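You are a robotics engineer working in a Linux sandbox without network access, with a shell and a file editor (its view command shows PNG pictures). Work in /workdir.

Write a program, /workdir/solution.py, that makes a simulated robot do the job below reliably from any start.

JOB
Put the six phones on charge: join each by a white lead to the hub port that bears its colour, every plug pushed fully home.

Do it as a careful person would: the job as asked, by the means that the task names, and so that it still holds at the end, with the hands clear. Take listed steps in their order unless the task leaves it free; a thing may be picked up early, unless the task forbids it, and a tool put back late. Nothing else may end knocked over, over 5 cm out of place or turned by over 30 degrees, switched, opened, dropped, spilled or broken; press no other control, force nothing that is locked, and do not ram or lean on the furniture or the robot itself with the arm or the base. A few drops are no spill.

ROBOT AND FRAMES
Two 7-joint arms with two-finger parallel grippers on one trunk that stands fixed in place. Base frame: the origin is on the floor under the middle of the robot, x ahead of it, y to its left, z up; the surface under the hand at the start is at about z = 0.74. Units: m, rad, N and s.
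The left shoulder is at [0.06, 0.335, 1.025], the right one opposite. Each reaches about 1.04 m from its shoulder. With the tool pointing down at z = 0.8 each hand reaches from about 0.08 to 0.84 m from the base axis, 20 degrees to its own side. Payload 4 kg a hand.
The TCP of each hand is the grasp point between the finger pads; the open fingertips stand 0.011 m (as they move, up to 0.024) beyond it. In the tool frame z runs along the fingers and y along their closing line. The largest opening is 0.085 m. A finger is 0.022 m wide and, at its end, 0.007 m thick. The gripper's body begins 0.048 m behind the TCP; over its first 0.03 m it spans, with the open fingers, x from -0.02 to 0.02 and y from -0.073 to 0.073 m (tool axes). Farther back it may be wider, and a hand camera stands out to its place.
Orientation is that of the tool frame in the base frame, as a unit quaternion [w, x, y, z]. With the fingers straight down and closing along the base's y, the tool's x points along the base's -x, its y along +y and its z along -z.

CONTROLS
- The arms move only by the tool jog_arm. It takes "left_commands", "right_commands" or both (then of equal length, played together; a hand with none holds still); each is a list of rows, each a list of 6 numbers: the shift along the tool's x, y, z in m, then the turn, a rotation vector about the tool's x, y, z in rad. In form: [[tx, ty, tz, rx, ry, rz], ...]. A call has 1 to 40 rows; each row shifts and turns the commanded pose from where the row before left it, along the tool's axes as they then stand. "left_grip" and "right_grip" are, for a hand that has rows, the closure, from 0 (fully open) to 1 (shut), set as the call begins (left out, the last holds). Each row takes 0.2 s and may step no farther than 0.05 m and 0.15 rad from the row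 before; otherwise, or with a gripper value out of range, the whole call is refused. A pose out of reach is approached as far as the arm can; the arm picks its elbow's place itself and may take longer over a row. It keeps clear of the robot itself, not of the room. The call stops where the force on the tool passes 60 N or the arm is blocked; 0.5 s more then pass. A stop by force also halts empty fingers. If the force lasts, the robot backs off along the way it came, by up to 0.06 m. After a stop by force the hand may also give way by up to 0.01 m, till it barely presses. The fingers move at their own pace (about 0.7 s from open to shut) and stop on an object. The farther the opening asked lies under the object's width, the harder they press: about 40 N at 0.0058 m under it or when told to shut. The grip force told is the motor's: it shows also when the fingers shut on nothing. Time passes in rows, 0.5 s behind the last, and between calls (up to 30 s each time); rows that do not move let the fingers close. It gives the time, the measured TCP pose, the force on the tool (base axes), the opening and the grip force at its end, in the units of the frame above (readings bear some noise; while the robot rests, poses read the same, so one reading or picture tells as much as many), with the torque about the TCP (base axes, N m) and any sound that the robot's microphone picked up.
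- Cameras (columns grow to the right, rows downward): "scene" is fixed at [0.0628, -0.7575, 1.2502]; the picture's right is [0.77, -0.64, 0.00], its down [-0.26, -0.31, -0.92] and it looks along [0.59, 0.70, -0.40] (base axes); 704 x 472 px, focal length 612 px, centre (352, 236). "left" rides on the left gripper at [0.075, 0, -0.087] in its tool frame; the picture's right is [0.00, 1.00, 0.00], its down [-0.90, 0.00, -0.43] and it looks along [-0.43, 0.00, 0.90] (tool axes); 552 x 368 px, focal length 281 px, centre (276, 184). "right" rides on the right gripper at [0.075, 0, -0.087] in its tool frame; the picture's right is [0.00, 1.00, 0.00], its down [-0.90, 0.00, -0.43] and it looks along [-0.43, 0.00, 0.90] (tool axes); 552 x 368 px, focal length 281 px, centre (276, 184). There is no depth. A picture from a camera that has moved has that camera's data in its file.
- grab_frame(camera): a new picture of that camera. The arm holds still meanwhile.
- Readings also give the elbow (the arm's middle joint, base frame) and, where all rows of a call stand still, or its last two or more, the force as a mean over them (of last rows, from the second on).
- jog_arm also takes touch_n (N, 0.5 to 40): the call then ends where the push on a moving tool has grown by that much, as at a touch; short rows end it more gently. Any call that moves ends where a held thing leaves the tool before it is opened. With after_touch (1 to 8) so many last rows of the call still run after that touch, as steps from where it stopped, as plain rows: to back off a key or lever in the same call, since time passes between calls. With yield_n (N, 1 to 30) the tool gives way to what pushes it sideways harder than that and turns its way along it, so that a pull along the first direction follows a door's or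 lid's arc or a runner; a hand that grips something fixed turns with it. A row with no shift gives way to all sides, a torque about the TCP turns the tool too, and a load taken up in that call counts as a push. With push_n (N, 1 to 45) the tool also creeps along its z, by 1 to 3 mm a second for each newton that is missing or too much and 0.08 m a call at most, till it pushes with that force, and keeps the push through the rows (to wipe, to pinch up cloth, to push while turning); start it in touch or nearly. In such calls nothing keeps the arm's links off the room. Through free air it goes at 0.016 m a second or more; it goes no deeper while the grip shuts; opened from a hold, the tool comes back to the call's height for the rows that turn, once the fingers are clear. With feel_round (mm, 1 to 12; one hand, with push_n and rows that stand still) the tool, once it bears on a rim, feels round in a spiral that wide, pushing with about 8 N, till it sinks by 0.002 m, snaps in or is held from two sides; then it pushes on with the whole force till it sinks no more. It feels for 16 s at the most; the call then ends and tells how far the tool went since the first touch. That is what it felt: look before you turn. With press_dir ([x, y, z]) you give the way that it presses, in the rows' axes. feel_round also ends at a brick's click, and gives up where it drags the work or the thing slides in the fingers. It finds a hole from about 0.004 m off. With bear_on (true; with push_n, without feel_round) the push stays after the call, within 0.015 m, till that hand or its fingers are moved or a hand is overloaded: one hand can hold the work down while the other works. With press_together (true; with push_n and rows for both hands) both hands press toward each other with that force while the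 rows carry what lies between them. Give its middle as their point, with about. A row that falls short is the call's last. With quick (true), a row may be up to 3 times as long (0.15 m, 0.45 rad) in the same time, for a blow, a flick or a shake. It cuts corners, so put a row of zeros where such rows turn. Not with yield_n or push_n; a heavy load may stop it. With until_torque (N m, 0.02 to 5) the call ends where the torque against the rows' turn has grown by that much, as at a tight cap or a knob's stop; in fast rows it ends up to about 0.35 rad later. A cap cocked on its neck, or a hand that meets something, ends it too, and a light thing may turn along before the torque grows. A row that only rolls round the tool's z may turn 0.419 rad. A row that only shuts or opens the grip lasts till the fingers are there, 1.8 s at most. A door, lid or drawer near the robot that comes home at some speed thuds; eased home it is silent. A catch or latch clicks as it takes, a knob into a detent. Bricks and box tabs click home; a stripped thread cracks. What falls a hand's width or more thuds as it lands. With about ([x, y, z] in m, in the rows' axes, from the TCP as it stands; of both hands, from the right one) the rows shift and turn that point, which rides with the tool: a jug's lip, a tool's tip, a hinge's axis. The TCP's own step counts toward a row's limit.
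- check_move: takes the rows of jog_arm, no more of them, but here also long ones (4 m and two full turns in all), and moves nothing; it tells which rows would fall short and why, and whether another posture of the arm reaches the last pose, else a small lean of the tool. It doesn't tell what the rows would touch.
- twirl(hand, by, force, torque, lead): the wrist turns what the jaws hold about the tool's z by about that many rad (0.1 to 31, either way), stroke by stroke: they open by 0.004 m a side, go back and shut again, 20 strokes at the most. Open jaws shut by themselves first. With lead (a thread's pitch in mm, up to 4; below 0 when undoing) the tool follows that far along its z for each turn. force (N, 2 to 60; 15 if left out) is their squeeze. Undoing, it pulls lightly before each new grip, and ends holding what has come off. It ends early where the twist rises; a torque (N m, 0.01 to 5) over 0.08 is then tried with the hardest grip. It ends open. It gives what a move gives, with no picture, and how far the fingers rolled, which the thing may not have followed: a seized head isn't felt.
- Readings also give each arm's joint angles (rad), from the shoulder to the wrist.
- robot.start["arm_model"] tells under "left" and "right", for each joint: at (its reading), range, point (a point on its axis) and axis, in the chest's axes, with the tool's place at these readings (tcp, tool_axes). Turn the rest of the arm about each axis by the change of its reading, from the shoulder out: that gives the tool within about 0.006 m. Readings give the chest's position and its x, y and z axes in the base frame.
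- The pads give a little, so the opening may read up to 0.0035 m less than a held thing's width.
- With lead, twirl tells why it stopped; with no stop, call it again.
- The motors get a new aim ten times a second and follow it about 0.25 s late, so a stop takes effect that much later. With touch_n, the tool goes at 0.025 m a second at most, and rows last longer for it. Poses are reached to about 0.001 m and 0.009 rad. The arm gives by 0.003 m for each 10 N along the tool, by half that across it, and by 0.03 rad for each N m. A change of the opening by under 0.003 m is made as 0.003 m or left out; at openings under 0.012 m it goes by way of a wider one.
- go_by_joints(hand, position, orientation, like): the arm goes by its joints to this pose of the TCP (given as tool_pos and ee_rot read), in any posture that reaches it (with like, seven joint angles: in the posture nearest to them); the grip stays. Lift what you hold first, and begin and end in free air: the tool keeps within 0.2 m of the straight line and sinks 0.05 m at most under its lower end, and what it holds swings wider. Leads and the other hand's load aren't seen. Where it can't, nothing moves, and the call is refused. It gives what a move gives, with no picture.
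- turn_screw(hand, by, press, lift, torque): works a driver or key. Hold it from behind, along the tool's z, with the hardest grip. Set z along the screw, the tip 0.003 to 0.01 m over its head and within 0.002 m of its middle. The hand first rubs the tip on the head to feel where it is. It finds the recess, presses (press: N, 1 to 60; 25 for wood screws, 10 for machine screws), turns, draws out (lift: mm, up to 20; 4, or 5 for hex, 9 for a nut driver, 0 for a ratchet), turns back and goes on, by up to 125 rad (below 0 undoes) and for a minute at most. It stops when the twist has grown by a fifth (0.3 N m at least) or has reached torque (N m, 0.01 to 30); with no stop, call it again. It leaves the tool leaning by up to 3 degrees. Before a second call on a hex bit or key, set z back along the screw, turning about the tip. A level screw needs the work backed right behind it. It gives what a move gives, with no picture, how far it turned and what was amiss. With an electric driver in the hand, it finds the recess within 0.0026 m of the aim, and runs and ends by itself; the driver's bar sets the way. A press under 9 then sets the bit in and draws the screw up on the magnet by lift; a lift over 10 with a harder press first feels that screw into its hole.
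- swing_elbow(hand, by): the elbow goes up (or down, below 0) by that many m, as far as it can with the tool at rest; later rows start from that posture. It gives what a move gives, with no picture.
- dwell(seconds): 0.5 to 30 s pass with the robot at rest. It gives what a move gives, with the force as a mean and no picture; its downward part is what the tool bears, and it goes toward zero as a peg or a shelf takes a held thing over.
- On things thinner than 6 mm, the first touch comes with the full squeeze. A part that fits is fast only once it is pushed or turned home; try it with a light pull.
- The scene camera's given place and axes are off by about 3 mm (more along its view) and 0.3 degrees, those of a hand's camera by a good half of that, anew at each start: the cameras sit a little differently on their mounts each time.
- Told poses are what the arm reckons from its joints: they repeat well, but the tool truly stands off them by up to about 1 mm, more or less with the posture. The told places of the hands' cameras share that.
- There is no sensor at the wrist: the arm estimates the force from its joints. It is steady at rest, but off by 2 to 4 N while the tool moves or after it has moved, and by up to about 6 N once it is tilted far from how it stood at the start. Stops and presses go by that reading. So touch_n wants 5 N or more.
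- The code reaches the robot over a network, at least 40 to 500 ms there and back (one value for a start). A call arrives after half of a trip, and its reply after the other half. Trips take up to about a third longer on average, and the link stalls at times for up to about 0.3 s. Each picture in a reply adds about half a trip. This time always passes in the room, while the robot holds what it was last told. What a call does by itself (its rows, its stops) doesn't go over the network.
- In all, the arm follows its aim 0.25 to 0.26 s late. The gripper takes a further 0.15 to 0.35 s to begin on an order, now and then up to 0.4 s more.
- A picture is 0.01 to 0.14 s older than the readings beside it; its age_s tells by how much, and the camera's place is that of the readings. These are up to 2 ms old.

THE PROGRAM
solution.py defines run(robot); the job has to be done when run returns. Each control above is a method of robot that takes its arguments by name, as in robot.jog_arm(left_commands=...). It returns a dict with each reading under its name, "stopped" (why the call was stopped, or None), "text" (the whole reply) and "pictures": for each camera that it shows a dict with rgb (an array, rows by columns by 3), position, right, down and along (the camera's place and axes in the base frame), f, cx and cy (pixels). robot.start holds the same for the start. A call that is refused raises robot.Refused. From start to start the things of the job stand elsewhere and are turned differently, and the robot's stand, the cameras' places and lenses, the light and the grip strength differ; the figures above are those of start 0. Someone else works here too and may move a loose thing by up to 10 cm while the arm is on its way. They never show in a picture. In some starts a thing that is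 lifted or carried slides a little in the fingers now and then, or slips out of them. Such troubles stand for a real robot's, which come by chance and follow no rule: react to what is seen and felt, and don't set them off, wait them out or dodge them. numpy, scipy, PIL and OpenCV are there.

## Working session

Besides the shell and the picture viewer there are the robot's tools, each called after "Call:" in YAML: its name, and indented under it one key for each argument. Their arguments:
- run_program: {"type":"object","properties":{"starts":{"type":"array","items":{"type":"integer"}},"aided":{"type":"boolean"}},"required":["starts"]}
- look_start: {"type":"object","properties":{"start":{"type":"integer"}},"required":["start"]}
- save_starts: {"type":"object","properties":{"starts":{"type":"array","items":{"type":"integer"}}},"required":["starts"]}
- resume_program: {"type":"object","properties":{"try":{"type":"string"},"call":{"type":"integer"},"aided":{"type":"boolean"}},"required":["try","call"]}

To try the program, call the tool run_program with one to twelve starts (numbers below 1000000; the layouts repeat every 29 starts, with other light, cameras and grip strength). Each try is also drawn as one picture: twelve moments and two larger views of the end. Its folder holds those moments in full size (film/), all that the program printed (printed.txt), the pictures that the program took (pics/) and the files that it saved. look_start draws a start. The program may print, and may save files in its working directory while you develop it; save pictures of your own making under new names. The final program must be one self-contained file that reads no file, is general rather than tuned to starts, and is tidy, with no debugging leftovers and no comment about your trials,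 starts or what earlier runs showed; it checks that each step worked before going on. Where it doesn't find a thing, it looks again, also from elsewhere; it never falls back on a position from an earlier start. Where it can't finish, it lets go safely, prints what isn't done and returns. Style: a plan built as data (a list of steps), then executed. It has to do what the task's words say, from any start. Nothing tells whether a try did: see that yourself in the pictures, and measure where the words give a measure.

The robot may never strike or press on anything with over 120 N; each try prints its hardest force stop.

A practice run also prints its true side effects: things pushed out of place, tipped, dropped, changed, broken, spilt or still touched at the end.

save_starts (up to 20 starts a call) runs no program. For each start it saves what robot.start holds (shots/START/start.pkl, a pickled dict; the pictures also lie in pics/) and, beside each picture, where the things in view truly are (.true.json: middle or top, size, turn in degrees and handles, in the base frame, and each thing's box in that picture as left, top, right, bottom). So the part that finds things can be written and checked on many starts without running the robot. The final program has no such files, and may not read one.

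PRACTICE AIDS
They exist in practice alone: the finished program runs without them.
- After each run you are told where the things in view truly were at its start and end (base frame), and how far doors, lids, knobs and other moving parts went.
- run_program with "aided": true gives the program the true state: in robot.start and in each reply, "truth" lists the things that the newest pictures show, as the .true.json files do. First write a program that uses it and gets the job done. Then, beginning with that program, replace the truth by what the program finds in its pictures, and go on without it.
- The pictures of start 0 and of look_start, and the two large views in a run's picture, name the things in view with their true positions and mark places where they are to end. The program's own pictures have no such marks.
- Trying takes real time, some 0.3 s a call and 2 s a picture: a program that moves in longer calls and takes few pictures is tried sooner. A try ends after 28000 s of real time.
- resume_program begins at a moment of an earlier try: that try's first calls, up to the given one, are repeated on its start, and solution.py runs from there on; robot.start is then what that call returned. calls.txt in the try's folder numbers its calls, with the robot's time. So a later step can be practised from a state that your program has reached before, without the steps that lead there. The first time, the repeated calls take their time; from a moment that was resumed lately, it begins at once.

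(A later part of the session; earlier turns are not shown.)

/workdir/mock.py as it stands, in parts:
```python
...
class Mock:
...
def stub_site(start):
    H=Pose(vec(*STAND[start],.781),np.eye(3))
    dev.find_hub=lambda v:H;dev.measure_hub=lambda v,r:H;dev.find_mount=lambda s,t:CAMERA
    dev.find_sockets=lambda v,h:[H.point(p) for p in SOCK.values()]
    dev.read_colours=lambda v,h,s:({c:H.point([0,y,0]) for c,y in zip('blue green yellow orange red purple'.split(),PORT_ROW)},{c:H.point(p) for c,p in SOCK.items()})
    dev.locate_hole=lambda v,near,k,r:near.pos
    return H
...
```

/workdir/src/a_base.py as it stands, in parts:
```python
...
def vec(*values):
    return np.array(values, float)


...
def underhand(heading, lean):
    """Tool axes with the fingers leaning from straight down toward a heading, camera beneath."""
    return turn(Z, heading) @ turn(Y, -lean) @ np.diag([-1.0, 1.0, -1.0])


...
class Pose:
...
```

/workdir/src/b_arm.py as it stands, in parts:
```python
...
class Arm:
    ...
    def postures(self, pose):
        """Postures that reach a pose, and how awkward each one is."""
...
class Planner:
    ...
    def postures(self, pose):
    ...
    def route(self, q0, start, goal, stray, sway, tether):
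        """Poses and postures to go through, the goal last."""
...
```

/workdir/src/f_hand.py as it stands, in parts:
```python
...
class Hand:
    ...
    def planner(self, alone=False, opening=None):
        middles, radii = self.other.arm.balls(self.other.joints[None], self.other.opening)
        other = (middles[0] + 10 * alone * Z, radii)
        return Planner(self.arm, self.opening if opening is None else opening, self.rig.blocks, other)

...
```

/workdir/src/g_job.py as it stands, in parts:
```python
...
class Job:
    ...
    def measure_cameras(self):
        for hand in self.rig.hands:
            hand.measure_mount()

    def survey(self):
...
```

```bash
cd /workdir && cat src/f_hand.py src/g_job.py exp2.py
```

```text
# ---------------------------------------------------------------- hands

class Rig:
    """The robot with its latest readings, its two hands and what they have to keep clear of."""

    def __init__(self, robot):
        self.robot, self.reading = robot, dict(robot.start)
        self.blocks = [TRUNK, Block(BASE, (0.28, -1, 0), (2, 1, TABLE_ABOUT + 0.21), 0.03)]
        self.left, self.right = Hand(self, "left", 1), Hand(self, "right", -1)
        self.left.other, self.right.other = self.right, self.left
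        self.hands = self.left, self.right

    def call(self, control, **arguments):
        try:
            reply = getattr(self.robot, control)(**arguments)
        except self.robot.Refused as refusal:
            raise NoWay(f"{control} was refused: {refusal}") from None
        self.reading.update(reply)
        return reply

    def wait(self, seconds):
        self.call("dwell", seconds=seconds)


class Hand:
    """One arm with its gripper and its camera."""

    def __init__(self, rig, name, side):
        self.rig, self.name, self.side = rig, name, side
        self.arm = Arm(rig.reading["arm_model"][name], np.array(rig.reading["chest position"]))
        self.other = None
        self.mount = CAMERA

    def _read(self, what):
        return self.rig.reading[f"{self.name}_{what}"]

    @property
    def pose(self):
        w, x, y, z = self._read("ee_rot")
        return Pose(np.array(self._read("tool_pos")), Rotation.from_quat([x, y, z, w]).as_matrix())

    @property
    def joints(self):
        return np.array(self._read("joint angles"))

    @property
    def opening(self):
        return self._read("width")

    @property
    def force(self):
        return np.array(self._read("ft_force"))

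    def planner(self, alone=False, opening=None):
        middles, radii = self.other.arm.balls(self.other.joints[None], self.other.opening)
        other = (middles[0] + 10 * alone * Z, radii)
        return Planner(self.arm, self.opening if opening is None else opening, self.rig.blocks, other)

    def go(self, goal, stray=0.15, sway=1.5, tether=None):
        """Go through free air; tether is a point and the farthest that the hand may get from it."""
        for pose, joints in self.planner().route(self.joints, self.pose, goal, stray, sway, tether):
            x, y, z, w = Rotation.from_matrix(pose.rot).as_quat().tolist()
            reply = self.rig.call("go_by_joints", hand=self.name, position=pose.pos.tolist(),
                                  orientation=[w, x, y, z], like=joints.tolist())
            if norm(self.pose.pos - pose.pos) > 0.01:
                raise Setback(f"the {self.name} arm was held up: {reply['stopped']}")

    def jog(self, goal, step=0.02, **options):
        """Go a short way in a straight line, by this much in each row."""
        start = self.pose
        shift, twist = goal.pos - start.pos, start.turn_to(goal)
        count = int(np.clip(np.ceil(max(norm(shift) / step, norm(twist) / 0.1)), 1, 40))
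        rows = [np.concatenate([shift @ start.toward(goal, k / count).rot, twist]) / count for k in range(count)]
        return self.rig.call("jog_arm", **{f"{self.name}_commands": np.array(rows).tolist()}, **options)

    def nudge(self, shift, step=0.02, **options):
        return self.jog(self.pose.shifted(shift), step, **options)

    def open_to(self, opening):
        closure = float(np.clip(1 - opening / FULL_OPENING, 0, 1))
        return self.nudge(np.zeros(3), **{f"{self.name}_grip": closure})

    def _shot(self):
        return self.rig.call("grab_frame", camera=self.name)["pictures"][self.name]

    def look(self):
        return View(self._shot(), self.pose.point(self.mount))

    def look_from(self, eye, rot):
        self.go(Pose(eye - rot @ self.mount, rot))
        return self.look()

    def measure_mount(self):
        """Tell whether the camera's place could be measured; the fingers have to be fully open."""
        mount = find_mount(self._shot(), self.pose)
        if mount is not None:
            self.mount = mount
        return mount is not None


# ---------------------------------------------------------------- the job

LEAD_LENGTH = 0.47
LEAN = 35               # of the fingers from the axis of a plug that is held for plugging in
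DOWNWARD = underhand(0, 0)
# A plug held for plugging in, in the tool frame: the pads' lowest corners lie just behind its front face.
HELD = Pose(vec(PAD_HALF, 0, FINGER_END) + 2.5 * MM * vec(np.sin(np.radians(LEAN)), 0, np.cos(np.radians(LEAN))),
            underhand(0, LEAN).T @ DOWNWARD)
HANG_HEIGHT = 0.06
CARRY_HEIGHT = 0.68


def hang_below(grip):
    """Where a lead's free plug comes to hang when its other plug is held at this pose."""
    out = -grip.rot[:, 2]
    bend = np.arccos(np.clip(-out[2], -1, 1))
    aside = 0.074 * np.sin(bend / 2) + 0.031 * np.sin(bend)
    drop = LEAD_LENGTH + 0.022 - 0.074 * (1 - np.cos(bend / 2)) - 0.031 * (1 - np.cos(bend))
    return grip.pos + aside * unit(out * vec(1, 1, 0) + 1e-9) - drop * Z


class Job:
    def __init__(self, robot):
        self.rig = Rig(robot)
        self.hub = self.table = None
        self.ports, self.sockets = {}, {}
        self.held = {}

    def facing(self, hand):
        """The heading in which a hand points across the table at the other one."""
        return bearing(self.hub.rot[:, 0]) - 90 * hand.side

    # ------------------------------------------------------------ looking round

    def measure_cameras(self):
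        for hand in self.rig.hands:
            hand.measure_mount()

    def survey(self):
        left, right = self.rig.hands
        right.go(Pose(vec(0.42, -0.36, 1.15), right.pose.rot))
        for eye in ((0.42, 0, 1.27), (0.5, -0.08, 1.22), (0.36, 0.1, 1.22)):
            rough = find_hub(left.look_from(vec(*eye), overhand(0, 22)))
            if rough is None:
                continue
            views = []
            for x, y in ((0.03, -0.07), (0.03, 0.07), (0.06, 0), (0, 0.02)):
                views.append(left.look_from(rough.point([x, y, 0.42]), rough.rot @ overhand(0, 20)))
                hub = len(views) > 1 and measure_hub(views, rough)
                sockets = find_sockets(views, hub) if hub else []
                colours = len(sockets) == len(PORT_ROW) and read_colours(views, hub, sockets)
                if colours:
                    self.hub, self.table = hub, hub.shifted(-HUB_HEIGHT * Z)
                    self.ports, self.sockets = colours
                    self.map_obstacles()
                    left.go(Pose(vec(0.42, 0.3, 1.15), left.pose.rot))
                    return
        raise Setback("the hub and the six phones were not found")

    def map_obstacles(self):
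        tops = np.array([self.table.local(socket) for socket in self.sockets.values()])
        low, high = tops.min(0), tops.max(0)
        phones = [Block(self.table, (x - 0.007, y - 0.04, 0), (x + 0.007, y + 0.04, z), 0.03) for x, y, z in tops]
        hub = Block(self.table, (-0.04, -0.137, 0), (0.023, 0.137, HUB_HEIGHT), 0.03)
        rack = Block(self.table, (low[0] - 0.025, low[1] - 0.05, 0), (high[0] + 0.035, high[1] + 0.05, 0.07), 0.03)
        self.not_leads = phones + [hub, Block(self.table, (-0.02, -0.153, 0), (0.005, 0.153, 0.006), 0)]
        self.rig.blocks = [TRUNK, hub, rack, *phones, Block(self.table, (-1, -1, -0.2), (1, 1, 0), 0.02),
                           Block(self.table, (0.45, -1, 0), (1, 1, 2), 0.03)]

    # ------------------------------------------------------------ picking a lead up

    def plugs_beside(self, hand):
        view = hand.look_from(self.table.point([0.2, 0.26 * hand.side, 0.41]), self.hub.rot @ overhand(0, 12))
        return lying_plugs(view, self.table.shifted(self.hub.rot @ vec(0.16, 0.23 * hand.side, 0)), 0.22, 0.27,
                           self.not_leads)

    def pinch_pose(self, plug, tilt):
        """The tool's pose for taking a lying plug by its narrow sides, fingertips on the table."""
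        rot = overhand(plug.heading, tilt)
        corner = vec(*plug.pos[:2], self.table.pos[2]) - (0.011 - tilt * 0.0002) * along(plug.heading)
        return Pose(corner - rot @ vec(-PAD_HALF, 0, FINGER_END), rot)

    def best_tilt(self, hand, plug):
        planner = hand.planner(alone=True, opening=0.03)
        efforts = {}
        for tilt in (0, 15, 30):
            pinch = self.pinch_pose(plug, tilt).shifted(2 * MM * Z)
            efforts[tilt] = planner.effort(pinch, pinch.backed(0.08)) + tilt / 100
        return min(efforts.items(), key=lambda item: item[1])

    def pick_up(self, hand, plug):
        tilt, _ = self.best_tilt(hand, plug)
        above = self.pinch_pose(plug, tilt).backed(0.08)
        hand.open_to(plug.kind.body[1] + 0.012)
        hand.go(above)
        near = Pose(vec(*plug.pos[:2], self.table.pos[2]), np.eye(3))
        seen = lying_plugs(hand.look(), near, 0.03, 0.03, self.not_leads)
        plug = min(seen, key=lambda other: norm(other.pos - plug.pos))
        print('close look', plug)
        pinch = self.pinch_pose(plug, tilt)
        hand.jog(pinch.backed(0.03))
        hand.jog(pinch.shifted(5 * MM * Z))
        hand.nudge(-0.012 * Z, step=1.5 * MM, touch_n=7)
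        print('touch', (hand.pose.pos - pinch.pos) * 1e3)
        hand.nudge(1.5 * MM * Z)
        hand.open_to(0)
        print('width', hand.opening)
        lying = Pose(plug.pos + plug.kind.body[2] / 2 * along(plug.heading), underhand(plug.heading, 90))
        self.held[hand] = plug.kind, hand.pose.inverse() * lying
        hand.jog(hand.pose.backed(0.08))
        print('width', hand.opening)

    def station_for(self, taker):
        """A free place in front of the hub where this hand can take a hanging plug."""
        planner = taker.planner(alone=True, opening=0.04)

        def effort(place):
            grip = Pose(place, underhand(self.facing(taker), 0)) * HELD.inverse()
            aside = min(planner.effort(grip.backed(0.07).turned(turn(Z, angle), place)) + more
                        for angle, more in ((35 * taker.side, 0), (-35 * taker.side, 1)))
            return planner.effort(grip, grip.backed(0.07)) + aside + 3 * abs(place[1])

        middle = self.table.local(np.zeros(3))[1]
        return min((self.table.point([-0.1, middle + y, HANG_HEIGHT]) for y in np.arange(-0.16, 0.17, 0.04)), key=effort)

    def holding_pose(self, holder, rot, station):
        grip = Pose(np.zeros(3), rot) * self.held[holder][1]
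        return Pose(station - hang_below(grip), rot)

    def park(self, hand):
        middle = self.table.local(np.zeros(3))[1]
        hand.go(Pose(self.table.point([-0.04, middle + 0.2 * hand.side, 0.3]), underhand(self.facing(hand), LEAN)))

    def hang_out(self, holder):
        station = self.station_for(holder.other)
        hold = self.holding_pose(holder, overhand(self.facing(holder), 70), station)
        height = self.table.pos[2] + CARRY_HEIGHT
        start = holder.pose
        heading = (bearing(start.rot[:, 0]) + self.facing(holder)) / 2
        holder.go(Pose(vec(*start.pos[:2], height), overhand(heading, 70)), stray=0.06)
        holder.go(Pose(vec(*hold.pos[:2], height), hold.rot), stray=0.08)
        holder.go(hold, stray=0.03)
        return station

    def take(self, taker, station, kind):
        front = (Pose(station, underhand(self.facing(taker), 0)) * HELD.inverse()).backed(0.07)
        planner = taker.planner()
        aside = min((planner.effort(pose) + more, k, pose) for k, (pose, more) in enumerate(
            (front.turned(turn(Z, angle), station), more) for angle, more in ((35 * taker.side, 0), (-35 * taker.side, 1))))[2]
        taker.open_to(0.04)
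        views = []
        for pose in (aside, front):
            taker.go(pose, stray=0.05)
            views.append(taker.look())
        plug = self.hanging(views, station, kind, taker)
        grip = plug * HELD.inverse()
        taker.jog(grip.backed(0.035))
        views.append(taker.look())
        taker.jog(grip, step=0.01)
        views.append(taker.look())
        plug = self.hanging(views, station, kind, taker)
        self.held[taker] = kind, taker.pose.inverse() * plug
        print('in hand', (self.held[taker][1].pos - HELD.pos) * 1e3)
        taker.open_to(0)
        print('width', taker.opening)
        self.hanging([taker.look()], station, kind, taker)

    def swap(self, first):
        second = first.other
        station = self.station_for(first)
        front = (Pose(station, underhand(self.facing(first), 0)) * HELD.inverse()).backed(0.07)
        first.go(Pose(second.pose.pos + vec(0, 0.22 * first.side, 0.2), front.rot), stray=0.08,
                 tether=(second.pose.pos, 0.42))
        second.go(self.holding_pose(second, underhand(self.facing(second), 5), station), stray=0.05,
                  tether=(first.pose.pos, 0.38))
        first.go(front, stray=0.05, tether=(second.pose.pos, 0.38))
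        kind = self.held.pop(first)[0]
        first.open_to(0.05)
        first.jog(first.pose.backed(0.03))
        return station, kind

    # ------------------------------------------------------------ plugging in

    def tool_for(self, hand, hole):
        """The tool's pose with the held plug's tip just at the mouth of a hole."""
        kind, held = self.held[hand]
        return Pose(hole + kind.tip[2] * Z, self.hub.rot @ DOWNWARD) * held.inverse()

    def plug_in(self, hand, hole):
        kind = self.held[hand][0]
        tether = (hand.other.pose.pos, 0.36) if hand.other in self.held else None
        views = []
        for shift in (vec(0.02, 0, 0.085), vec(0, 0, 0.025)):
            hand.go(self.tool_for(hand, hole).shifted(self.hub.rot @ shift), stray=0.04, tether=tether)
            views.append(hand.look())
        seen = locate_hole(views, Pose(hole, self.hub.rot), kind, 0.006)
        print('hole', None if seen is None else (seen - hole) * 1e3)
        hole = hole if seen is None else seen
        mouth = self.tool_for(hand, hole)
        beside = self.hub.rot @ (vec(-0.009, 0, 0) if kind is LARGE else vec(0, -0.013, 0))
        hand.jog(mouth.shifted(beside + 4 * MM * Z), step=0.01)
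        hand.nudge(-0.01 * Z, step=MM, touch_n=6)
        rim = hand.pose.pos[2]
        print('rim', (hand.pose.pos - mouth.pos) * 1e3, hand.force)
        hand.look()
        for dx, dy in ((0, 0), (.8, 0), (-.8, 0), (1.6, 0), (-1.6, 0), (0, .8), (0, -.8), (.8, .8), (-.8, .8), (.8, -.8), (-.8, -.8), (2.4, 0), (-2.4, 0)):
            aim = vec(*(mouth.pos + self.hub.rot @ vec(dx, dy, 0) * MM)[:2], rim)
            across = (aim - hand.pose.pos) * vec(1, 1, 0)
            hand.nudge((rim + 3 * MM - hand.pose.pos[2]) * Z)
            hand.nudge(across)
            hand.nudge(-0.0075 * Z, step=MM, touch_n=6)
            print(' peck', (dx, dy), ((hand.pose.pos - mouth.pos)[:2] * 1e3).round(1), round((hand.pose.pos[2] - rim) * 1e3, 1), hand.force)
            if hand.pose.pos[2] < rim - MM:
                break
        else:
            hand.look()
            raise Setback("the hole was not found")
        for k in range(8):
            reply = hand.nudge(-2 * MM * Z, step=MM)
            heard = [line for line in reply['text'].split('\n') if 'heard' in line]
            print(' push', ((hand.pose.pos - mouth.pos)[:2] * 1e3).round(1), round((hand.pose.pos[2] - rim) * 1e3, 1), hand.force, heard)
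            if hand.force[2] > 32 or (hand.force[2] > 15 and hand.pose.pos[2] < rim - kind.tip[2] + 1.5 * MM):
                break
        hand.look()
        hand.nudge(0.2 * MM * hand.force[2] * Z)
        hand.open_to(kind.body[1] + 0.012)
        del self.held[hand]
        hand.jog(hand.pose.backed(0.07))
        hand.look()

    def join(self, colour):
        left, right = self.rig.hands
        socket, port = self.sockets[colour], self.ports[colour]
        wait = Pose(self.hub.point([-0.02, self.hub.local(socket)[1] + 0.22, 0.22]), underhand(self.facing(left), LEAN))
        low = min(self.rig.hands, key=lambda hand: hand.pose.pos[2])
        low.go(Pose(low.pose.pos + vec(0, 0.1 * low.side, 0.2), low.pose.rot), stray=0.05)
        left.go(wait, stray=0.06, tether=(right.pose.pos, 0.38))
        self.plug_in(right, socket)
        right.go(right.pose.shifted(vec(-0.03, -0.25, 0.05)), stray=0.05)
        left.go(self.tool_for(left, port).shifted(vec(0.0, 0.1, 0.13)), stray=0.05, tether=(socket, 0.36))
        self.plug_in(left, port)
        left.go(left.pose.shifted(vec(-0.02, 0, 0.2)), stray=0.04)


def _hanging(self, views, station, kind, taker):
    T=[x for x in self.rig.robot.truth if x['name'].startswith(kind.name) and x['centre'][2]>.76 and norm(np.array(x['centre'])-station)<.1]
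    x=T[0];f=self.facing(taker)
    yaw=wrap(x['yaw']+90-f,180)
    print('  truth',(np.array(x['centre'])-.011*Z-station)*1e3,'yaw',yaw,'tilt',x.get('tilt'),'t',self.rig.reading['t'])
    return Pose(np.array(x['centre'])-.011*Z,underhand(f+yaw,0))
Job.hanging=_hanging
def run(robot):
    j=Job(robot);L,R=j.rig.hands
    j.measure_cameras();j.survey()
    for n,colour in enumerate(('purple','red')):
        A,kind=((L,LARGE),(R,SMALL))[n%2]
        j.park(A.other)
        A.open_to(.085)
        P=[p for p in j.plugs_beside(A) if p.kind is kind]
        p=min(P,key=lambda p:p.crowding*3-p.score*2+abs(p.pos[1]-j.hub.pos[1]))
        j.pick_up(A,p)
        st=j.hang_out(A)
        j.take(A.other,st,SMALL if kind is LARGE else LARGE)
        st,k=j.swap(A)
        j.take(A,st,k)
        j.join(colour)
        print('DONE',colour,j.rig.reading['t'])
```

```bash
cd /workdir && cat src/c_view.py src/d_site.py src/e_plugs.py src/z_dev.py
```

```text
# ---------------------------------------------------------------- pictures

class View:
    """A picture, with the camera that took it from the point eye."""

    def __init__(self, shot, eye):
        self.rgb = shot["rgb"].astype(np.float32)
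        self.grey = self.rgb.mean(2)
        self.axes = np.array([shot["right"], shot["down"], shot["along"]])
        self.eye = eye
        self.lens = np.array([[shot["f"], 0, shot["cx"] - 0.5], [0, shot["f"], shot["cy"] - 0.5], [0, 0, 1]])

    def project(self, points):
        seen = (np.asarray(points) - self.eye) @ (self.lens @ self.axes).T
        return seen[..., :2] / seen[..., 2:]

    def sees(self, point, border=6):
        pixel, size = self.project(point), vec(*self.grey.shape[::-1])
        return (point - self.eye) @ self.axes[2] > 0 and (pixel > border).all() and (pixel < size - border).all()

    def sample(self, pixels):
        u, v = np.moveaxis(pixels.astype(np.float32), -1, 0)
        return cv2.remap(self.grey, u, v, cv2.INTER_CUBIC, borderMode=cv2.BORDER_REPLICATE)

    def flatten(self, sheet, image=None):
        """The picture as if painted on a sheet; black where the sheet is out of view."""
        rays = np.column_stack([sheet.step * sheet.frame.rot[:, 1], sheet.step * sheet.frame.rot[:, 0],
                                sheet.point(0, 0) - self.eye])
        return cv2.warpPerspective(self.rgb if image is None else image, self.lens @ self.axes @ rays,
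                                   sheet.shape[::-1], flags=cv2.INTER_LINEAR | cv2.WARP_INVERSE_MAP)


class Sheet:
    """A grid round the origin of a frame: rows run along the frame's x, columns along its y."""

    def __init__(self, frame, half_x, half_y, step):
        self.frame, self.step = frame, step
        self.middle = np.round(vec(half_x, half_y) / step).astype(int)
        self.shape = tuple(int(n) for n in 2 * self.middle + 1)

    def point(self, row, column):
        return self.frame.point(np.append((vec(row, column) - self.middle) * self.step, 0))

    def mean(self, image, size, at=(0, 0)):
        """For each cell, the mean over a rectangle of this size that lies off the cell by at."""
        def comb(length):
            cells = length / self.step
            reach = int(np.ceil(cells / 2 - 0.5))
            weights = np.clip(cells / 2 + 0.5 - np.abs(np.arange(-reach, reach + 1)), 0, 1)
            return (weights / weights.sum()).astype(np.float32)
        means = cv2.sepFilter2D(image, -1, comb(size[1]), comb(size[0]))
        if at == (0, 0):
            return means
        shift = np.float32([[1, 0, -at[1] / self.step], [0, 1, -at[0] / self.step]])
        return cv2.warpAffine(means, shift, self.shape[::-1])

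    def only_middle(self, score, reach):
        """The score with all that lies farther than reach from the origin made worthless."""
        steps = int(reach / self.step)
        window = tuple(slice(middle - steps, middle + steps + 1) for middle in self.middle)
        kept = np.full(self.shape, score.min())
        kept[window] = score[window]
        return kept

    def peak(self, score):
        """The place and the height of the highest score."""
        row, column = np.unravel_index(score.argmax(), score.shape)
        shifts = []
        for line, k in ((score[:, column], row), (score[row], column)):
            a, b, c = line[k - 1:k + 2] if 0 < k < len(line) - 1 else (0, 1, 0)
            shifts.append(0.5 * (c - a) / max(2 * b - a - c, 1e-9))
        return self.point(row + shifts[0], column + shifts[1]), float(score[row, column])


def meeting_point(views, points):
    """Where the lines from the cameras through these points meet, and by how much they miss."""
    across = [np.eye(3) - np.outer(d, d) for d in (unit(p - view.eye) for view, p in zip(views, points))]
    spot = np.linalg.solve(sum(across), sum(m @ view.eye for m, view in zip(across, views)))
    return spot, max(norm(m @ (spot - view.eye)) for m, view in zip(across, views))


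def saturation(rgb):
    return (rgb.max(-1) - rgb.min(-1)) / (rgb.max(-1) + 25)


def seek_edges(view, starts, ends, brighter, reach):
    """Look across short stretches for an edge that is brighter on the side of these points.

    Gives the pixel where each edge was found, its normal, and how steep it is."""
    a, b = view.project(starts), view.project(ends)
    middle = (a + b) / 2
    normal = unit(b - a) @ np.array([[0.0, 1], [-1, 0]])
    normal *= np.sign(((view.project(brighter) - middle) * normal).sum(1))[:, None]
    steps = np.arange(-reach - 0.5, reach + 0.51, 0.25)
    profile = np.mean([view.sample((middle + share * (b - a))[:, None] + steps[:, None] * normal[:, None])
                       for share in (-0.4, -0.2, 0, 0.2, 0.4)], 0)
    slope = profile[:, 4:] - profile[:, :-4]
    best = np.clip(slope.argmax(1), 1, slope.shape[1] - 2)
    before, top, after = (slope[np.arange(len(best)), best + k] for k in (-1, 0, 1))
    nudge = np.clip(0.5 * (after - before) / np.maximum(2 * top - before - after, 1e-6), -1, 1)
    return middle + (steps[best + 2] + 0.25 * nudge)[:, None] * normal, normal, top


def stretches(start, end, count):
    """A line cut into equal stretches: their starts and their ends."""
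    cuts = np.linspace(start, end, count + 1)
    return cuts[:-1], cuts[1:]


def find_mount(shot, tool):
    """The camera's place in the tool frame, from the grey strips on the sides of the open fingers."""
    inner, outer, rear = 44.35 * MM, 49.52 * MM, -26.06 * MM
    pieces, brighter = [], []
    for side in (1, -1):
        for start, end, count in (((inner, rear + 0.002), (inner, rear + 0.03), 8),
                                  ((outer, rear + 0.002), (outer, rear + 0.02), 5),
                                  ((inner + 0.0008, rear), (outer - 0.0008, rear), 3)):
            pieces.append(stretches(*(vec(PAD_HALF, side * y, z) for y, z in (start, end)), count))
            brighter += [vec(PAD_HALF, side * (inner + outer) / 2, rear + 0.015)] * count
    starts, ends = (tool.point(np.vstack(part)) for part in zip(*pieces))
    view = View(shot, tool.point(CAMERA))

    def misses(shift):
        view.eye = tool.point(CAMERA + shift * MM)
        return ((view.project((starts + ends) / 2) - pixels) * normals).sum(1)

    shift = np.zeros(3)
    for reach in (12, 5, 2):
        view.eye = tool.point(CAMERA + shift * MM)
        pixels, normals, _ = seek_edges(view, starts, ends, tool.point(brighter), reach)
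        shift = least_squares(misses, shift, loss="cauchy", f_scale=reach / 4).x
    return CAMERA + shift * MM if np.median(np.abs(misses(shift))) < 0.4 else None


# ---------------------------------------------------------------- the hub and the phones

TABLE_ABOUT = 0.74
HUB_HEIGHT = 0.041
PORT_ROW = (np.arange(6) - 2.5) * 0.042
LABEL_SIZE, LABEL_OFF = (0.010, 0.034), -0.026
HUES = {"red": 0, "orange": 25, "yellow": 50, "green": 130, "blue": 222, "purple": 272}


@dataclass(frozen=True)
class Kind:
    """A kind of plug. Sizes are thickness, width and length: x, y and z of the plug's own frame,
    whose origin is the middle of the body's front face and whose z points to the tip."""
    name: str
    body: tuple
    tip: tuple
    hole: tuple


LARGE = Kind("large", (0.008, 0.016, 0.021), (0.0045, 0.012, 0.009), (0.0062, 0.014))
SMALL = Kind("small", (0.0065, 0.012, 0.019), (0.0026, 0.0084, 0.007), (0.0046, 0.0106))


def find_hub(view):
    """The frame of the hub's top, from its row of coloured labels on white; None if it is not in view."""
    colour = saturation(view.rgb)
    white = np.clip(view.rgb.min(2) / (0.8 * np.percentile(view.grey, 99)), 0, 1)
    best = (0.33, None)
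    for heading in sorted(range(-30, 31, 3), key=abs):
        sheet = Sheet(Pose(vec(0.5, 0, TABLE_ABOUT + HUB_HEIGHT), turn(Z, heading)), 0.4, 0.55, 2 * MM)
        flat_colour, flat_white = view.flatten(sheet, colour), view.flatten(sheet, white)
        label = sheet.mean(flat_colour, LABEL_SIZE, (LABEL_OFF, 0))
        beside = sheet.mean(flat_colour, LABEL_SIZE, (LABEL_OFF / 2, 0))
        top = np.minimum(*(sheet.mean(flat_white, (0.008, 0.04), (x, 0)) for x in (-0.011, 0.011)))
        port = np.sqrt(np.maximum(label - beside, 0)) * top
        row = sum(sheet.mean(port, (sheet.step, sheet.step), (0, y)) for y in PORT_ROW) / len(PORT_ROW)
        place, score = sheet.peak(row)
        if score > best[0]:
            best = (score, Pose(place, sheet.frame.rot))
    return best[1]


def spot_hole(view, near, kind, reach):
    """The middle of a socket for this kind of plug, in the plane of the frame near; None if it doesn't show."""
    if not view.sees(near.pos, 12):
        return None
    depth, width = kind.hole
    sheet = Sheet(near, reach + 0.007, reach + 0.016, 0.25 * MM)
    flat = view.flatten(sheet)
    left, right = (sheet.mean(flat, (depth, 0.004), (0, side * (width / 2 + 0.0035))) for side in (1, -1))
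    rows, columns = sheet.middle
    lane = flat[rows - 12:rows + 13] if reach < 0.004 else flat
    ground = np.median(lane.reshape(-1, 3), 0) if kind is LARGE else (left + right) / 2
    inner = sheet.mean(flat, kind.hole)
    outer = sheet.mean(flat, (depth + 0.003, width + 0.003))
    share = depth * width / ((depth + 0.003) * (width + 0.003))
    ring = (outer - share * inner) / (1 - share)
    score = (np.linalg.norm(inner - ring, axis=2) - np.linalg.norm(left - right, axis=2) / 2
             - np.linalg.norm(ring - ground, axis=2) / 4)
    place, contrast = sheet.peak(sheet.only_middle(score, reach))
    inside = np.abs(near.local(place)).max() < reach - 2 * sheet.step
    return place if inside and contrast > 0.12 * np.percentile(flat.max(2), 70) else None


def locate_hole(views, near, kind, reach):
    """The middle of a socket from two views or more; None if they don't agree on one."""
    seen = [(view, spot_hole(view, near, kind, reach)) for view in views]
    seen = [(view, place) for view, place in seen if place is not None]
    if len(seen) < 2:
        return None
    place, miss = meeting_point(*zip(*seen))
    return place if miss < 1.2 * MM else None


def measure_hub(views, rough):
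    """The frame of the hub's top, from its ports; None if too few of them show."""
    found = [(y, locate_hole(views, rough.shifted(y * rough.rot[:, 1]), LARGE, 0.012)) for y in PORT_ROW]
    found = [(y, place) for y, place in found if place is not None]
    if len(found) < 4:
        return None
    slope, middle = np.polyfit([y for y, _ in found], np.array([place for _, place in found]), 1)
    if max(norm(middle + y * slope - place) for y, place in found) > 3 * MM:
        return None
    return Pose(middle, turn(Z, bearing(slope) - 90))


def find_sockets(views, hub):
    """The middles of the sockets in the phones' tops: colourless spots in a coloured edge."""
    colours = [saturation(view.rgb) for view in views]
    sheets, scores = [], []
    for height in np.arange(0.08, 0.18, 0.004):
        sheet = Sheet(hub.shifted(hub.rot @ vec(0.12, 0, height)), 0.13, 0.24, MM)
        answers = []
        for view, colour in zip(views, colours):
            flat = view.flatten(sheet, colour)
            around = [sheet.mean(flat, (0.005, 0.01), (0, y)) for y in (-0.013, 0.013)]
            around += [sheet.mean(flat, (0.0015, 0.012), (x, 0)) + 0.1 for x in (-0.0042, 0.0042)]
            answers.append(np.min(around, 0) - sheet.mean(flat, (0.004, 0.01)))
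        sheets.append(sheet)
        scores.append(np.sort(answers, 0)[-2])
    scores, sockets = np.array(scores), []
    while scores.max() > 0.1 and len(sockets) < len(PORT_ROW):
        level, row, column = np.unravel_index(scores.argmax(), scores.shape)
        scores[:, max(row - 25, 0):row + 25, max(column - 35, 0):column + 35] = 0
        place = locate_hole(views, Pose(sheets[level].point(row, column), hub.rot), SMALL, 0.004)
        if place is not None:
            sockets.append(place)
    return sockets


def hue_at(views, frame, half_x, half_y, white):
    """The hue, in degrees, of the most colourful part of a patch."""
    sheet = Sheet(frame, half_x, half_y, 0.5 * MM)
    pixels = np.vstack([view.flatten(sheet).reshape(-1, 3) for view in views]) / white
    chroma = pixels.max(1) - pixels.min(1)
    colour = np.median(pixels[chroma >= np.percentile(chroma, 60)], 0)
    return float(cv2.cvtColor(np.float32([[colour]]), cv2.COLOR_RGB2HSV)[0, 0, 0])


def name_colours(hues):
    """One colour name for each hue, no name twice; None if the hues don't fit the names."""
    misfit = np.abs(wrap(np.array(hues)[:, None] - np.array(list(HUES.values()))))
    rows, columns = linear_sum_assignment(misfit ** 2)
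    return [list(HUES)[k] for k in columns] if misfit[rows, columns].max() < 30 else None


def read_colours(views, hub, sockets):
    """The hub's ports and the phones' sockets, each by its colour's name; None if a colour is unclear."""
    strip = Sheet(hub.shifted(0.012 * hub.rot[:, 0]), 0.004, 0.12, MM)
    white = np.median(np.vstack([view.flatten(strip).reshape(-1, 3) for view in views]), 0)
    ports = [hub.point([0, y, 0]) for y in PORT_ROW]
    labels = name_colours([hue_at(views, Pose(port + LABEL_OFF * hub.rot[:, 0], hub.rot), 0.004, 0.015, white)
                           for port in ports])
    cases = name_colours([hue_at(views, Pose(socket, hub.rot), 0.003, 0.02, white) for socket in sockets])
    return (dict(zip(labels, ports)), dict(zip(cases, sockets))) if labels and cases else None


# ---------------------------------------------------------------- plugs in pictures

@dataclass
class Sighting:
    """A plug as seen: where the middle of its body is, and where it points."""
    kind: Kind
    pos: np.ndarray
    heading: float
    score: float
    crowding: float


def whiteness(view, hidden=()):
    """For each pixel, by what share it is brighter than the ground round it; 0 on colours and on hidden blocks."""
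    small = cv2.resize(view.grey, None, fx=0.25, fy=0.25, interpolation=cv2.INTER_AREA).astype(np.uint8)
    floor = 0.85 * np.median(small[:small.shape[0] * 3 // 5])
    window = 2 * int(np.clip(3.0 / (view.eye[2] - TABLE_ABOUT), 7, 25)) + 1
    ground = cv2.resize(cv2.medianBlur(np.maximum(small, np.uint8(floor)), window), view.grey.shape[::-1])
    white = (np.maximum(view.grey / (ground + 1.0) - 1, 0) * (saturation(view.rgb) < 0.25)).astype(np.float32)
    for block in hidden:
        corners = block.frame.point(list(itertools.product(*zip(block.low, block.high))))
        if ((corners - view.eye) @ view.axes[2]).min() > 0.01:
            cv2.fillConvexPoly(white, cv2.convexHull(view.project(corners).astype(np.int32)), 0)
    return white


def match_outline(view, white, frame, kind, reach):
    """How well a plug fits near the origin of a frame whose x is the way it points and whose y is its width.

    Gives the place of the body's middle, the score, and how much white lies right beside it."""
    thick, wide, long = kind.body
    sight = (frame.pos - view.eye) @ frame.rot
    long, wide = vec(long, wide) + 0.25 * thick * np.abs(sight[:2] / sight[2])
    sheet = Sheet(frame, reach + 0.034, reach + 0.026, 0.7 * MM)
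    flat = view.flatten(sheet, white)
    row, column = sheet.middle
    level = max(np.percentile(flat[row - 8:row + 9, column - 8:column + 9], 80), 0.25)
    flat = np.clip((flat / level - 0.2) / 0.5, 0, 1).astype(np.float32)

    def pair(size, x, y):
        return sheet.mean(flat, size, (x, y)) + sheet.mean(flat, size, (x, -y))

    neck = np.minimum(sheet.mean(flat, (0.008, 0.003), (-long / 2 - 0.005, 0)),
                      sheet.mean(flat, (0.008, 0.003), (-long / 2 - 0.014, 0)) + 0.2)
    flanks = pair((long, 0.003), 0, wide / 2 + 0.0018) / 2
    shoulders = pair((0.003, wide / 2 - 0.003), -long / 2 - 0.002, wide / 4 + 0.0025) / 2
    ahead = sheet.mean(flat, (0.006, 0.006), (long / 2 + kind.tip[2] + 0.004, 0))
    rim = pair((long - 0.001, 0.002), 0, wide / 2 - 0.0013) / 2
    ends = sum(sheet.mean(flat, (0.002, wide - 0.001), (x, 0)) for x in (long / 2 - 0.0013, 0.0013 - long / 2)) / 2
    score = (0.3 * sheet.mean(flat, (long, wide)) + 0.3 * rim + 0.2 * ends + 0.2 * neck
             - 0.35 * flanks - 0.25 * shoulders - 0.15 * ahead)
    score = sheet.only_middle(score, reach)
    best = np.unravel_index(score.argmax(), sheet.shape)
    return sheet.point(*best), float(score[best]), float(pair((0.026, 0.011), 0, wide / 2 + 0.0075)[best])


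def lying_plugs(view, area, half_x, half_y, hidden):
    """The plugs that lie on the table round the origin of the frame area, the clearest first."""
    white = whiteness(view, hidden)
    sheet = Sheet(area.shifted(0.005 * Z), half_x, half_y, 1.5 * MM)
    flat = view.flatten(sheet, np.clip((white - 0.08) / 0.3, 0, 1))
    bulk = sheet.mean(flat, (0.0095, 0.0095))
    bulk = np.where(bulk > 0.8, bulk + sheet.mean(flat, (0.018, 0.018)), 0) * (sheet.mean(flat, (0.05, 0.05)) < 0.6)
    found = []
    for _ in range(40):
        if bulk.max() <= 0:
            break
        row, column = np.unravel_index(bulk.argmax(), bulk.shape)
        cv2.circle(bulk, (int(column), int(row)), 9, 0, -1)
        place = sheet.point(row, column)

        def attempt(kind, heading, reach):
            pos, score, crowding = match_outline(view, white, Pose(place, turn(Z, heading)), kind, reach)
            return Sighting(kind, pos, wrap(heading), score, crowding)

        best = max((attempt(kind, heading, 0.008) for kind in (LARGE, SMALL) for heading in range(0, 360, 15)),
                   key=lambda plug: plug.score)
        place = best.pos
        best = max((attempt(kind, best.heading + more, 0.003) for kind in (LARGE, SMALL) for more in range(-10, 11, 2)),
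                   key=lambda plug: plug.score)
        if best.score > 0.68:
            found.append(best)
    found.sort(key=lambda plug: -plug.score)
    return [plug for k, plug in enumerate(found) if all(norm(plug.pos - other.pos) > 0.011 for other in found[:k])]




# ---- development shim
import pickle as _pk, time as _tm, traceback as _tb
class _Rec:
    def __init__(s, r):
        s._r = r; s.start = r.start; s.Refused = r.Refused; s.log = [('start', {}, r.start)]; s.f = open('log.pkl', 'wb'); _pk.dump(s.log[0], s.f)
        s.truth = r.start.get('truth')
    def __getattr__(s, name):
        def f(**k):
            try: rep = getattr(s._r, name)(**k)
            except s._r.Refused as e:
                _pk.dump((name, k, str(e)), s.f); s.f.flush(); raise
            _pk.dump((name, k, dict(rep)), s.f); s.f.flush()
            if rep.get('truth') is not None: s.truth = rep['truth']
            return rep
        return f
_run = run
def run(robot):
    np.set_printoptions(precision=4, suppress=True, linewidth=170)
    try: _run(_Rec(robot))
    except Exception: _tb.print_exc(file=__import__('sys').stdout)
```

```bash
cd /workdir && cat mock.py t9.py dev.py build.py
```

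```text
"""kinematic mock: no contact, no pictures"""
from dev import *
import dev,builtins
class Mock:
    class Refused(Exception): pass
    def __init__(s,start,verbose=False):
        d=pickle.load(open(f'/workdir/shots/{start}/start.pkl','rb'));s.start={k:v for k,v in d.items() if k!='pictures'};s.st=dict(s.start);s.v=verbose
        s.arm={h:Arm(d['arm_model'][h],np.array(d['chest position'])) for h in('left','right')};s.t=0;s.n=0;s.minmargin=9
    def set(s,h,q):
        p,R=s.arm[h].chain(q[None])[:2];x,y,z,w=Rotation.from_matrix(R[0]).as_quat()
        s.st.update({h+'_joint angles':q.tolist(),h+'_tool_pos':p[0].tolist(),h+'_ee_rot':[w,x,y,z],'t':round(s.t,1),'stopped':None,'text':''});return dict(s.st)
    def go_by_joints(s,hand,position,orientation,like):
        q=np.array(like);dq=np.abs(q-s.st[hand+'_joint angles']);s.t+=.9+dq.max()/.35;s.n+=1
        if s.v:
            f=sys._getframe(3)
            while f.f_code.co_name in('go','look_from'): f=f.f_back
            print(f'{f.f_code.co_name:10s}',hand[0],np.round(position,2),q.round(2),'dq',dq.max().round(2),'J',dq.argmax()+1)
        return s.set(hand,q)
    def jog_arm(s,**k):
        h='left' if 'left_commands' in k else 'right';q=np.array(s.st[h+'_joint angles']);P=toolpose(s.st,h);A=s.arm[h]
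        for r in k[h+'_commands']:
            P=P*Pose(np.array(r[:3]),Rotation.from_rotvec(r[3:]).as_matrix());s.t+=.2
            for _ in range(8):
                m,J=A._miss(q[None],P);q=np.clip(q+J[0].T@np.linalg.solve(J[0]@J[0].T+1e-5*np.eye(6),m[0]),A.low,A.high)
            if norm(m[0])>1e-3: raise Setback(f'jog fell short {h} {P.pos} {q}')
        s.t+=.7
        if h+'_grip' in k: s.st[h+'_width']=max(.085*(1-k[h+'_grip']),.014);s.t+=.6
        return s.set(h,q)
    def dwell(s,seconds): s.t+=seconds;return s.set('left',np.array(s.st['left_joint angles']))
    def grab_frame(s,camera): s.t+=.4;return {'pictures':{camera:dict(rgb=np.zeros((4,4,3),np.uint8),right=X,down=Y,along=Z,f=1,cx=1,cy=1)}}
STAND={0:(.522,-.05),1:(.422,-.05),2:(.472,0),3:(.422,.05),4:(.372,-.05),5:(.372,0),7:(.522,-.15),12:(.372,-.15),18:(.422,-.1),27:(.522,-.1),28:(.372,-.1),21:(.422,0),13:(.522,0)}
SOCK=dict(red=(.078,.088,.1147),yellow=(.078,0,.1147),blue=(.078,-.088,.1147),purple=(.14,.088,.1367),orange=(.14,0,.1367),green=(.14,-.088,.1367))
def stub_site(start):
    H=Pose(vec(*STAND[start],.781),np.eye(3))
    dev.find_hub=lambda v:H;dev.measure_hub=lambda v,r:H;dev.find_mount=lambda s,t:CAMERA
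    dev.find_sockets=lambda v,h:[H.point(p) for p in SOCK.values()]
    dev.read_colours=lambda v,h,s:({c:H.point([0,y,0]) for c,y in zip('blue green yellow orange red purple'.split(),PORT_ROW)},{c:H.point(p) for c,p in SOCK.items()})
    dev.locate_hole=lambda v,near,k,r:near.pos
    return H
def true_plugs(start):
    out=[]
    for s in range(start,90,29):
        for f in glob.glob(f'/workdir/shots/{s}/pics/*.true.json'):
            d=json.load(open(f));d=d if isinstance(d,list) else d.get('things',d)
            for x in d:
                if 'plug' in x['name'] and all(norm(np.array(x['centre'])-p.pos)>.005 for p in out):
                    out.append(Sighting(LARGE if x['name'][0]=='l' else SMALL,np.array(x['centre']),x['yaw']+90,.9,0))
    return out
from mock import *
import traceback
def one(start,verbose,colours):
    H=stub_site(start);r=Mock(start,verbose);j=Job(r);L,R=j.rig.hands
    P=true_plugs(start)
    dev.lying_plugs=lambda v,a,hx,hy,hid:[p for p in P if (np.abs(a.local(p.pos)[:2])<(hx,hy)).all()]
    Job.hanging=lambda s,v,st,k,t:Pose(st,underhand(s.facing(t),0))
    dev.print=lambda *a,**k:None
    j.measure_cameras();j.survey()
    for n,colour in enumerate(colours):
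        A,kind=((L,LARGE),(R,SMALL))[n%2]
        j.park(A.other);A.open_to(.085)
        Q=[p for p in j.plugs_beside(A) if p.kind is kind]
        if not Q: Q=[Sighting(kind,H.point([.1,.3*A.side,-.037]),0,.9,0)]
        p=min(Q,key=lambda p:abs(p.pos[1]-j.hub.pos[1]))
        j.pick_up(A,p)
        if any(p is x for x in P): P[:]=[x for x in P if x is not p]
        st=j.hang_out(A);j.take(A.other,st,SMALL if kind is LARGE else LARGE)
        st,k=j.swap(A);j.take(A,st,k);j.join(colour)
    return r.t,r.n
for s in ([int(a) for a in sys.argv[1:]] or STAND):
    t=time.time()
    try: print(s,STAND[s],one(s,len(sys.argv)>1,'purple red orange yellow green blue'.split()[:2 if len(sys.argv)>1 else 6]),round(time.time()-t))
    except Setback as e: print(s,STAND[s],e,[f'{f.name}:{f.lineno}' for f in traceback.extract_tb(e.__traceback__)][1:-1])
import glob,pickle,time,sys,json
exec(''.join(open(f).read() for f in sorted(glob.glob('/workdir/src/[a-y]_*.py'))))
np.set_printoptions(precision=4,suppress=True,linewidth=170)
def load(run):
    out=[];f=open(run+'/log.pkl','rb')
    while True:
        try: out.append(pickle.load(f))
        except EOFError: return out
def toolpose(d,h):
    q=d[h+'_ee_rot'];return Pose(np.array(d[h+'_tool_pos']),Rotation.from_quat([*q[1:],q[0]]).as_matrix())
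def views(run):
    "all pictures of a run: (call number, hand, View, readings, truth)"
    L=load(run);st=dict(L[0][2]);out=[];mount={}
    for i,(n,k,r) in enumerate(L):
        if isinstance(r,str): continue
        st.update(r)
        if n=='grab_frame' and k['camera']!='scene':
            h=k['camera'];T=toolpose(st,h);shot=r['pictures'][h]
            if mount.get(h) is None and st[h+'_width']>.084: mount[h]=find_mount(shot,T)
            m=mount.get(h)
            out.append((i,h,View(shot,T.point(CAMERA if m is None else m)),dict(st),r.get('truth')))
    return out
def mont(ims,cols,f='v/m1.png',scale=1,names=None):
    ims=[cv2.resize(np.clip(i if i.ndim==3 else np.dstack([i]*3),0,255).astype(np.uint8),None,fx=scale,fy=scale,interpolation=cv2.INTER_CUBIC if scale>=1 else cv2.INTER_AREA)[...,::-1].copy() for i in ims]
    h=max(i.shape[0] for i in ims);w=max(i.shape[1] for i in ims)
    W=np.zeros((h*((len(ims)+cols-1)//cols),w*min(cols,len(ims)),3),np.uint8)
    for k,i in enumerate(ims):
        if names: cv2.putText(i,str(names[k]),(3,13),0,0.45,(0,255,255),1)
        W[k//cols*h:k//cols*h+i.shape[0],k%cols*w:k%cols*w+i.shape[1]]=i
    cv2.imwrite(f,W)
import sys,glob
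# build.py [final | exp.py]
parts=[f for f in sorted(glob.glob('src/[a-y]_*.py'))]
a=sys.argv[1] if len(sys.argv)>1 else ''
s=''.join(open(f).read() for f in parts)
if a.endswith('.py'): s+=open(a).read()
if a!='final': s+=open('src/z_dev.py').read()
open('solution.py','w').write(s.rstrip()+'\n')
compile(s,'solution.py','exec'); print(len(s.split('\n')),'lines')
```

View /workdir/start0/pics/000_scene.png

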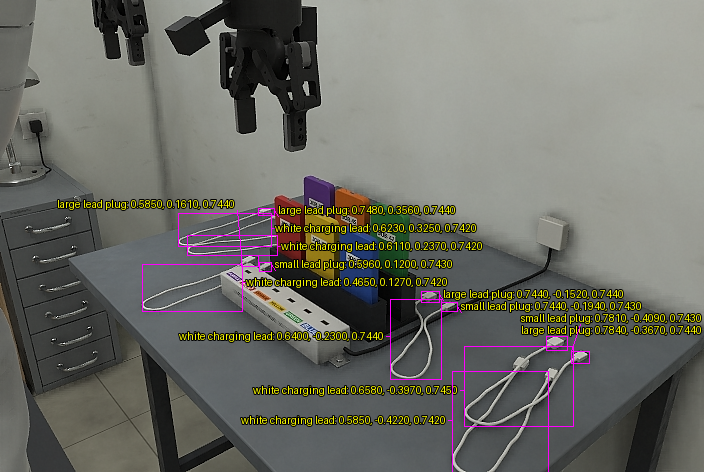

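```bash
cd /workdir && cat > /tmp/d1.py <<'E'
import sys; sys.path.insert(0,'/workdir')
from mock import *
H=stub_site(1);r=Mock(1,True);j=Job(r);L,R=j.rig.hands
j.measure_cameras();j.survey()
print(R.arm.low,R.arm.high)
g=Pose(vec(.382,-.2,1.04),underhand(90,35))
q,c=R.planner().postures(g)
for a,b in sorted(zip(c,q.tolist()))[:12]: print(round(a,2),np.round(b,2))
for sway in (1.5,3,7):
  for stray in (.15,.25):
    try: print(sway,stray,[x[1].round(2) for x in R.planner().route(R.joints,R.pose,g,stray,sway,None)])
    except NoWay as e: print(sway,stray,e)
E
python3 /tmp/d1.py
```

```text
survey     r [ 0.42 -0.36  1.15] [-1.05  0.42 -1.5   1.38  0.43  1.71  2.77] dq 0.44 J 1
survey     l [ 0.38 -0.    1.16] [ 1.01  0.18  0.    1.36  0.33  1.4  -1.03] dq 3.34 J 7
survey     l [ 0.41 -0.12  1.09] [ 1.07  0.49  0.    1.12  0.31  1.37 -1.11] dq 0.31 J 2
survey     l [0.41 0.02 1.09] [ 0.9   0.2   0.    1.53  0.29  1.2  -0.98] dq 0.42 J 4
survey     l [0.42 0.3  1.15] [ 0.94 -0.21  0.65  1.73  0.23  1.25 -0.32] dq 0.65 J 7
[-3.0543 -2.1991 -3.0543  0.0349 -3.0543 -2.042  -3.0543] [3.0543 2.1991 3.0543 2.5307 3.0543 2.042  3.0543]
0.02 [-0.14  0.12  0.01  1.95 -0.64  1.25 -1.16]
0.11 [-0.98  0.23 -0.99  1.93 -0.47  1.14 -1.35]
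0.13 [ 0.73  0.16  1.01  1.97 -0.73  1.36 -1.02]
0.3 [ 2.07 -0.17  2.15  1.97 -0.51  1.18 -1.26]
0.3 [-1.16  0.37 -1.31  1.92 -0.29  1.06 -1.55]
0.31 [-2.49 -0.22 -2.12  1.93 -0.75  1.43 -0.95]
0.41 [-2.29 -0.34 -1.79  1.92 -0.84  1.56 -0.83]
0.49 [ 1.84 -0.33  1.75  1.98 -0.33  1.08 -1.49]
0.59 [-1.2   0.5  -1.49  1.92 -0.11  1.02 -1.76]
0.6 [ 1.82 -0.49  1.56  1.98 -0.12  1.02 -1.73]
0.61 [ 0.98  0.27  1.4   1.98 -0.81  1.49 -0.89]
0.61 [-0.14  0.12  0.01  1.95  2.5  -1.25  1.98]
1.5 0.15 no safe way to [ 0.382 -0.2    1.04 ]
1.5 0.25 no safe way to [ 0.382 -0.2    1.04 ]
3 0.15 [array([ 0.73,  0.16,  1.01,  1.97, -0.73,  1.36, -1.02])]
3 0.25 [array([ 0.73,  0.16,  1.01,  1.97, -0.73,  1.36, -1.02])]
7 0.15 [array([-0.14,  0.12,  0.01,  1.95, -0.64,  1.25, -1.16])]
7 0.25 [array([-0.14,  0.12,  0.01,  1.95, -0.64,  1.25, -1.16])]
```

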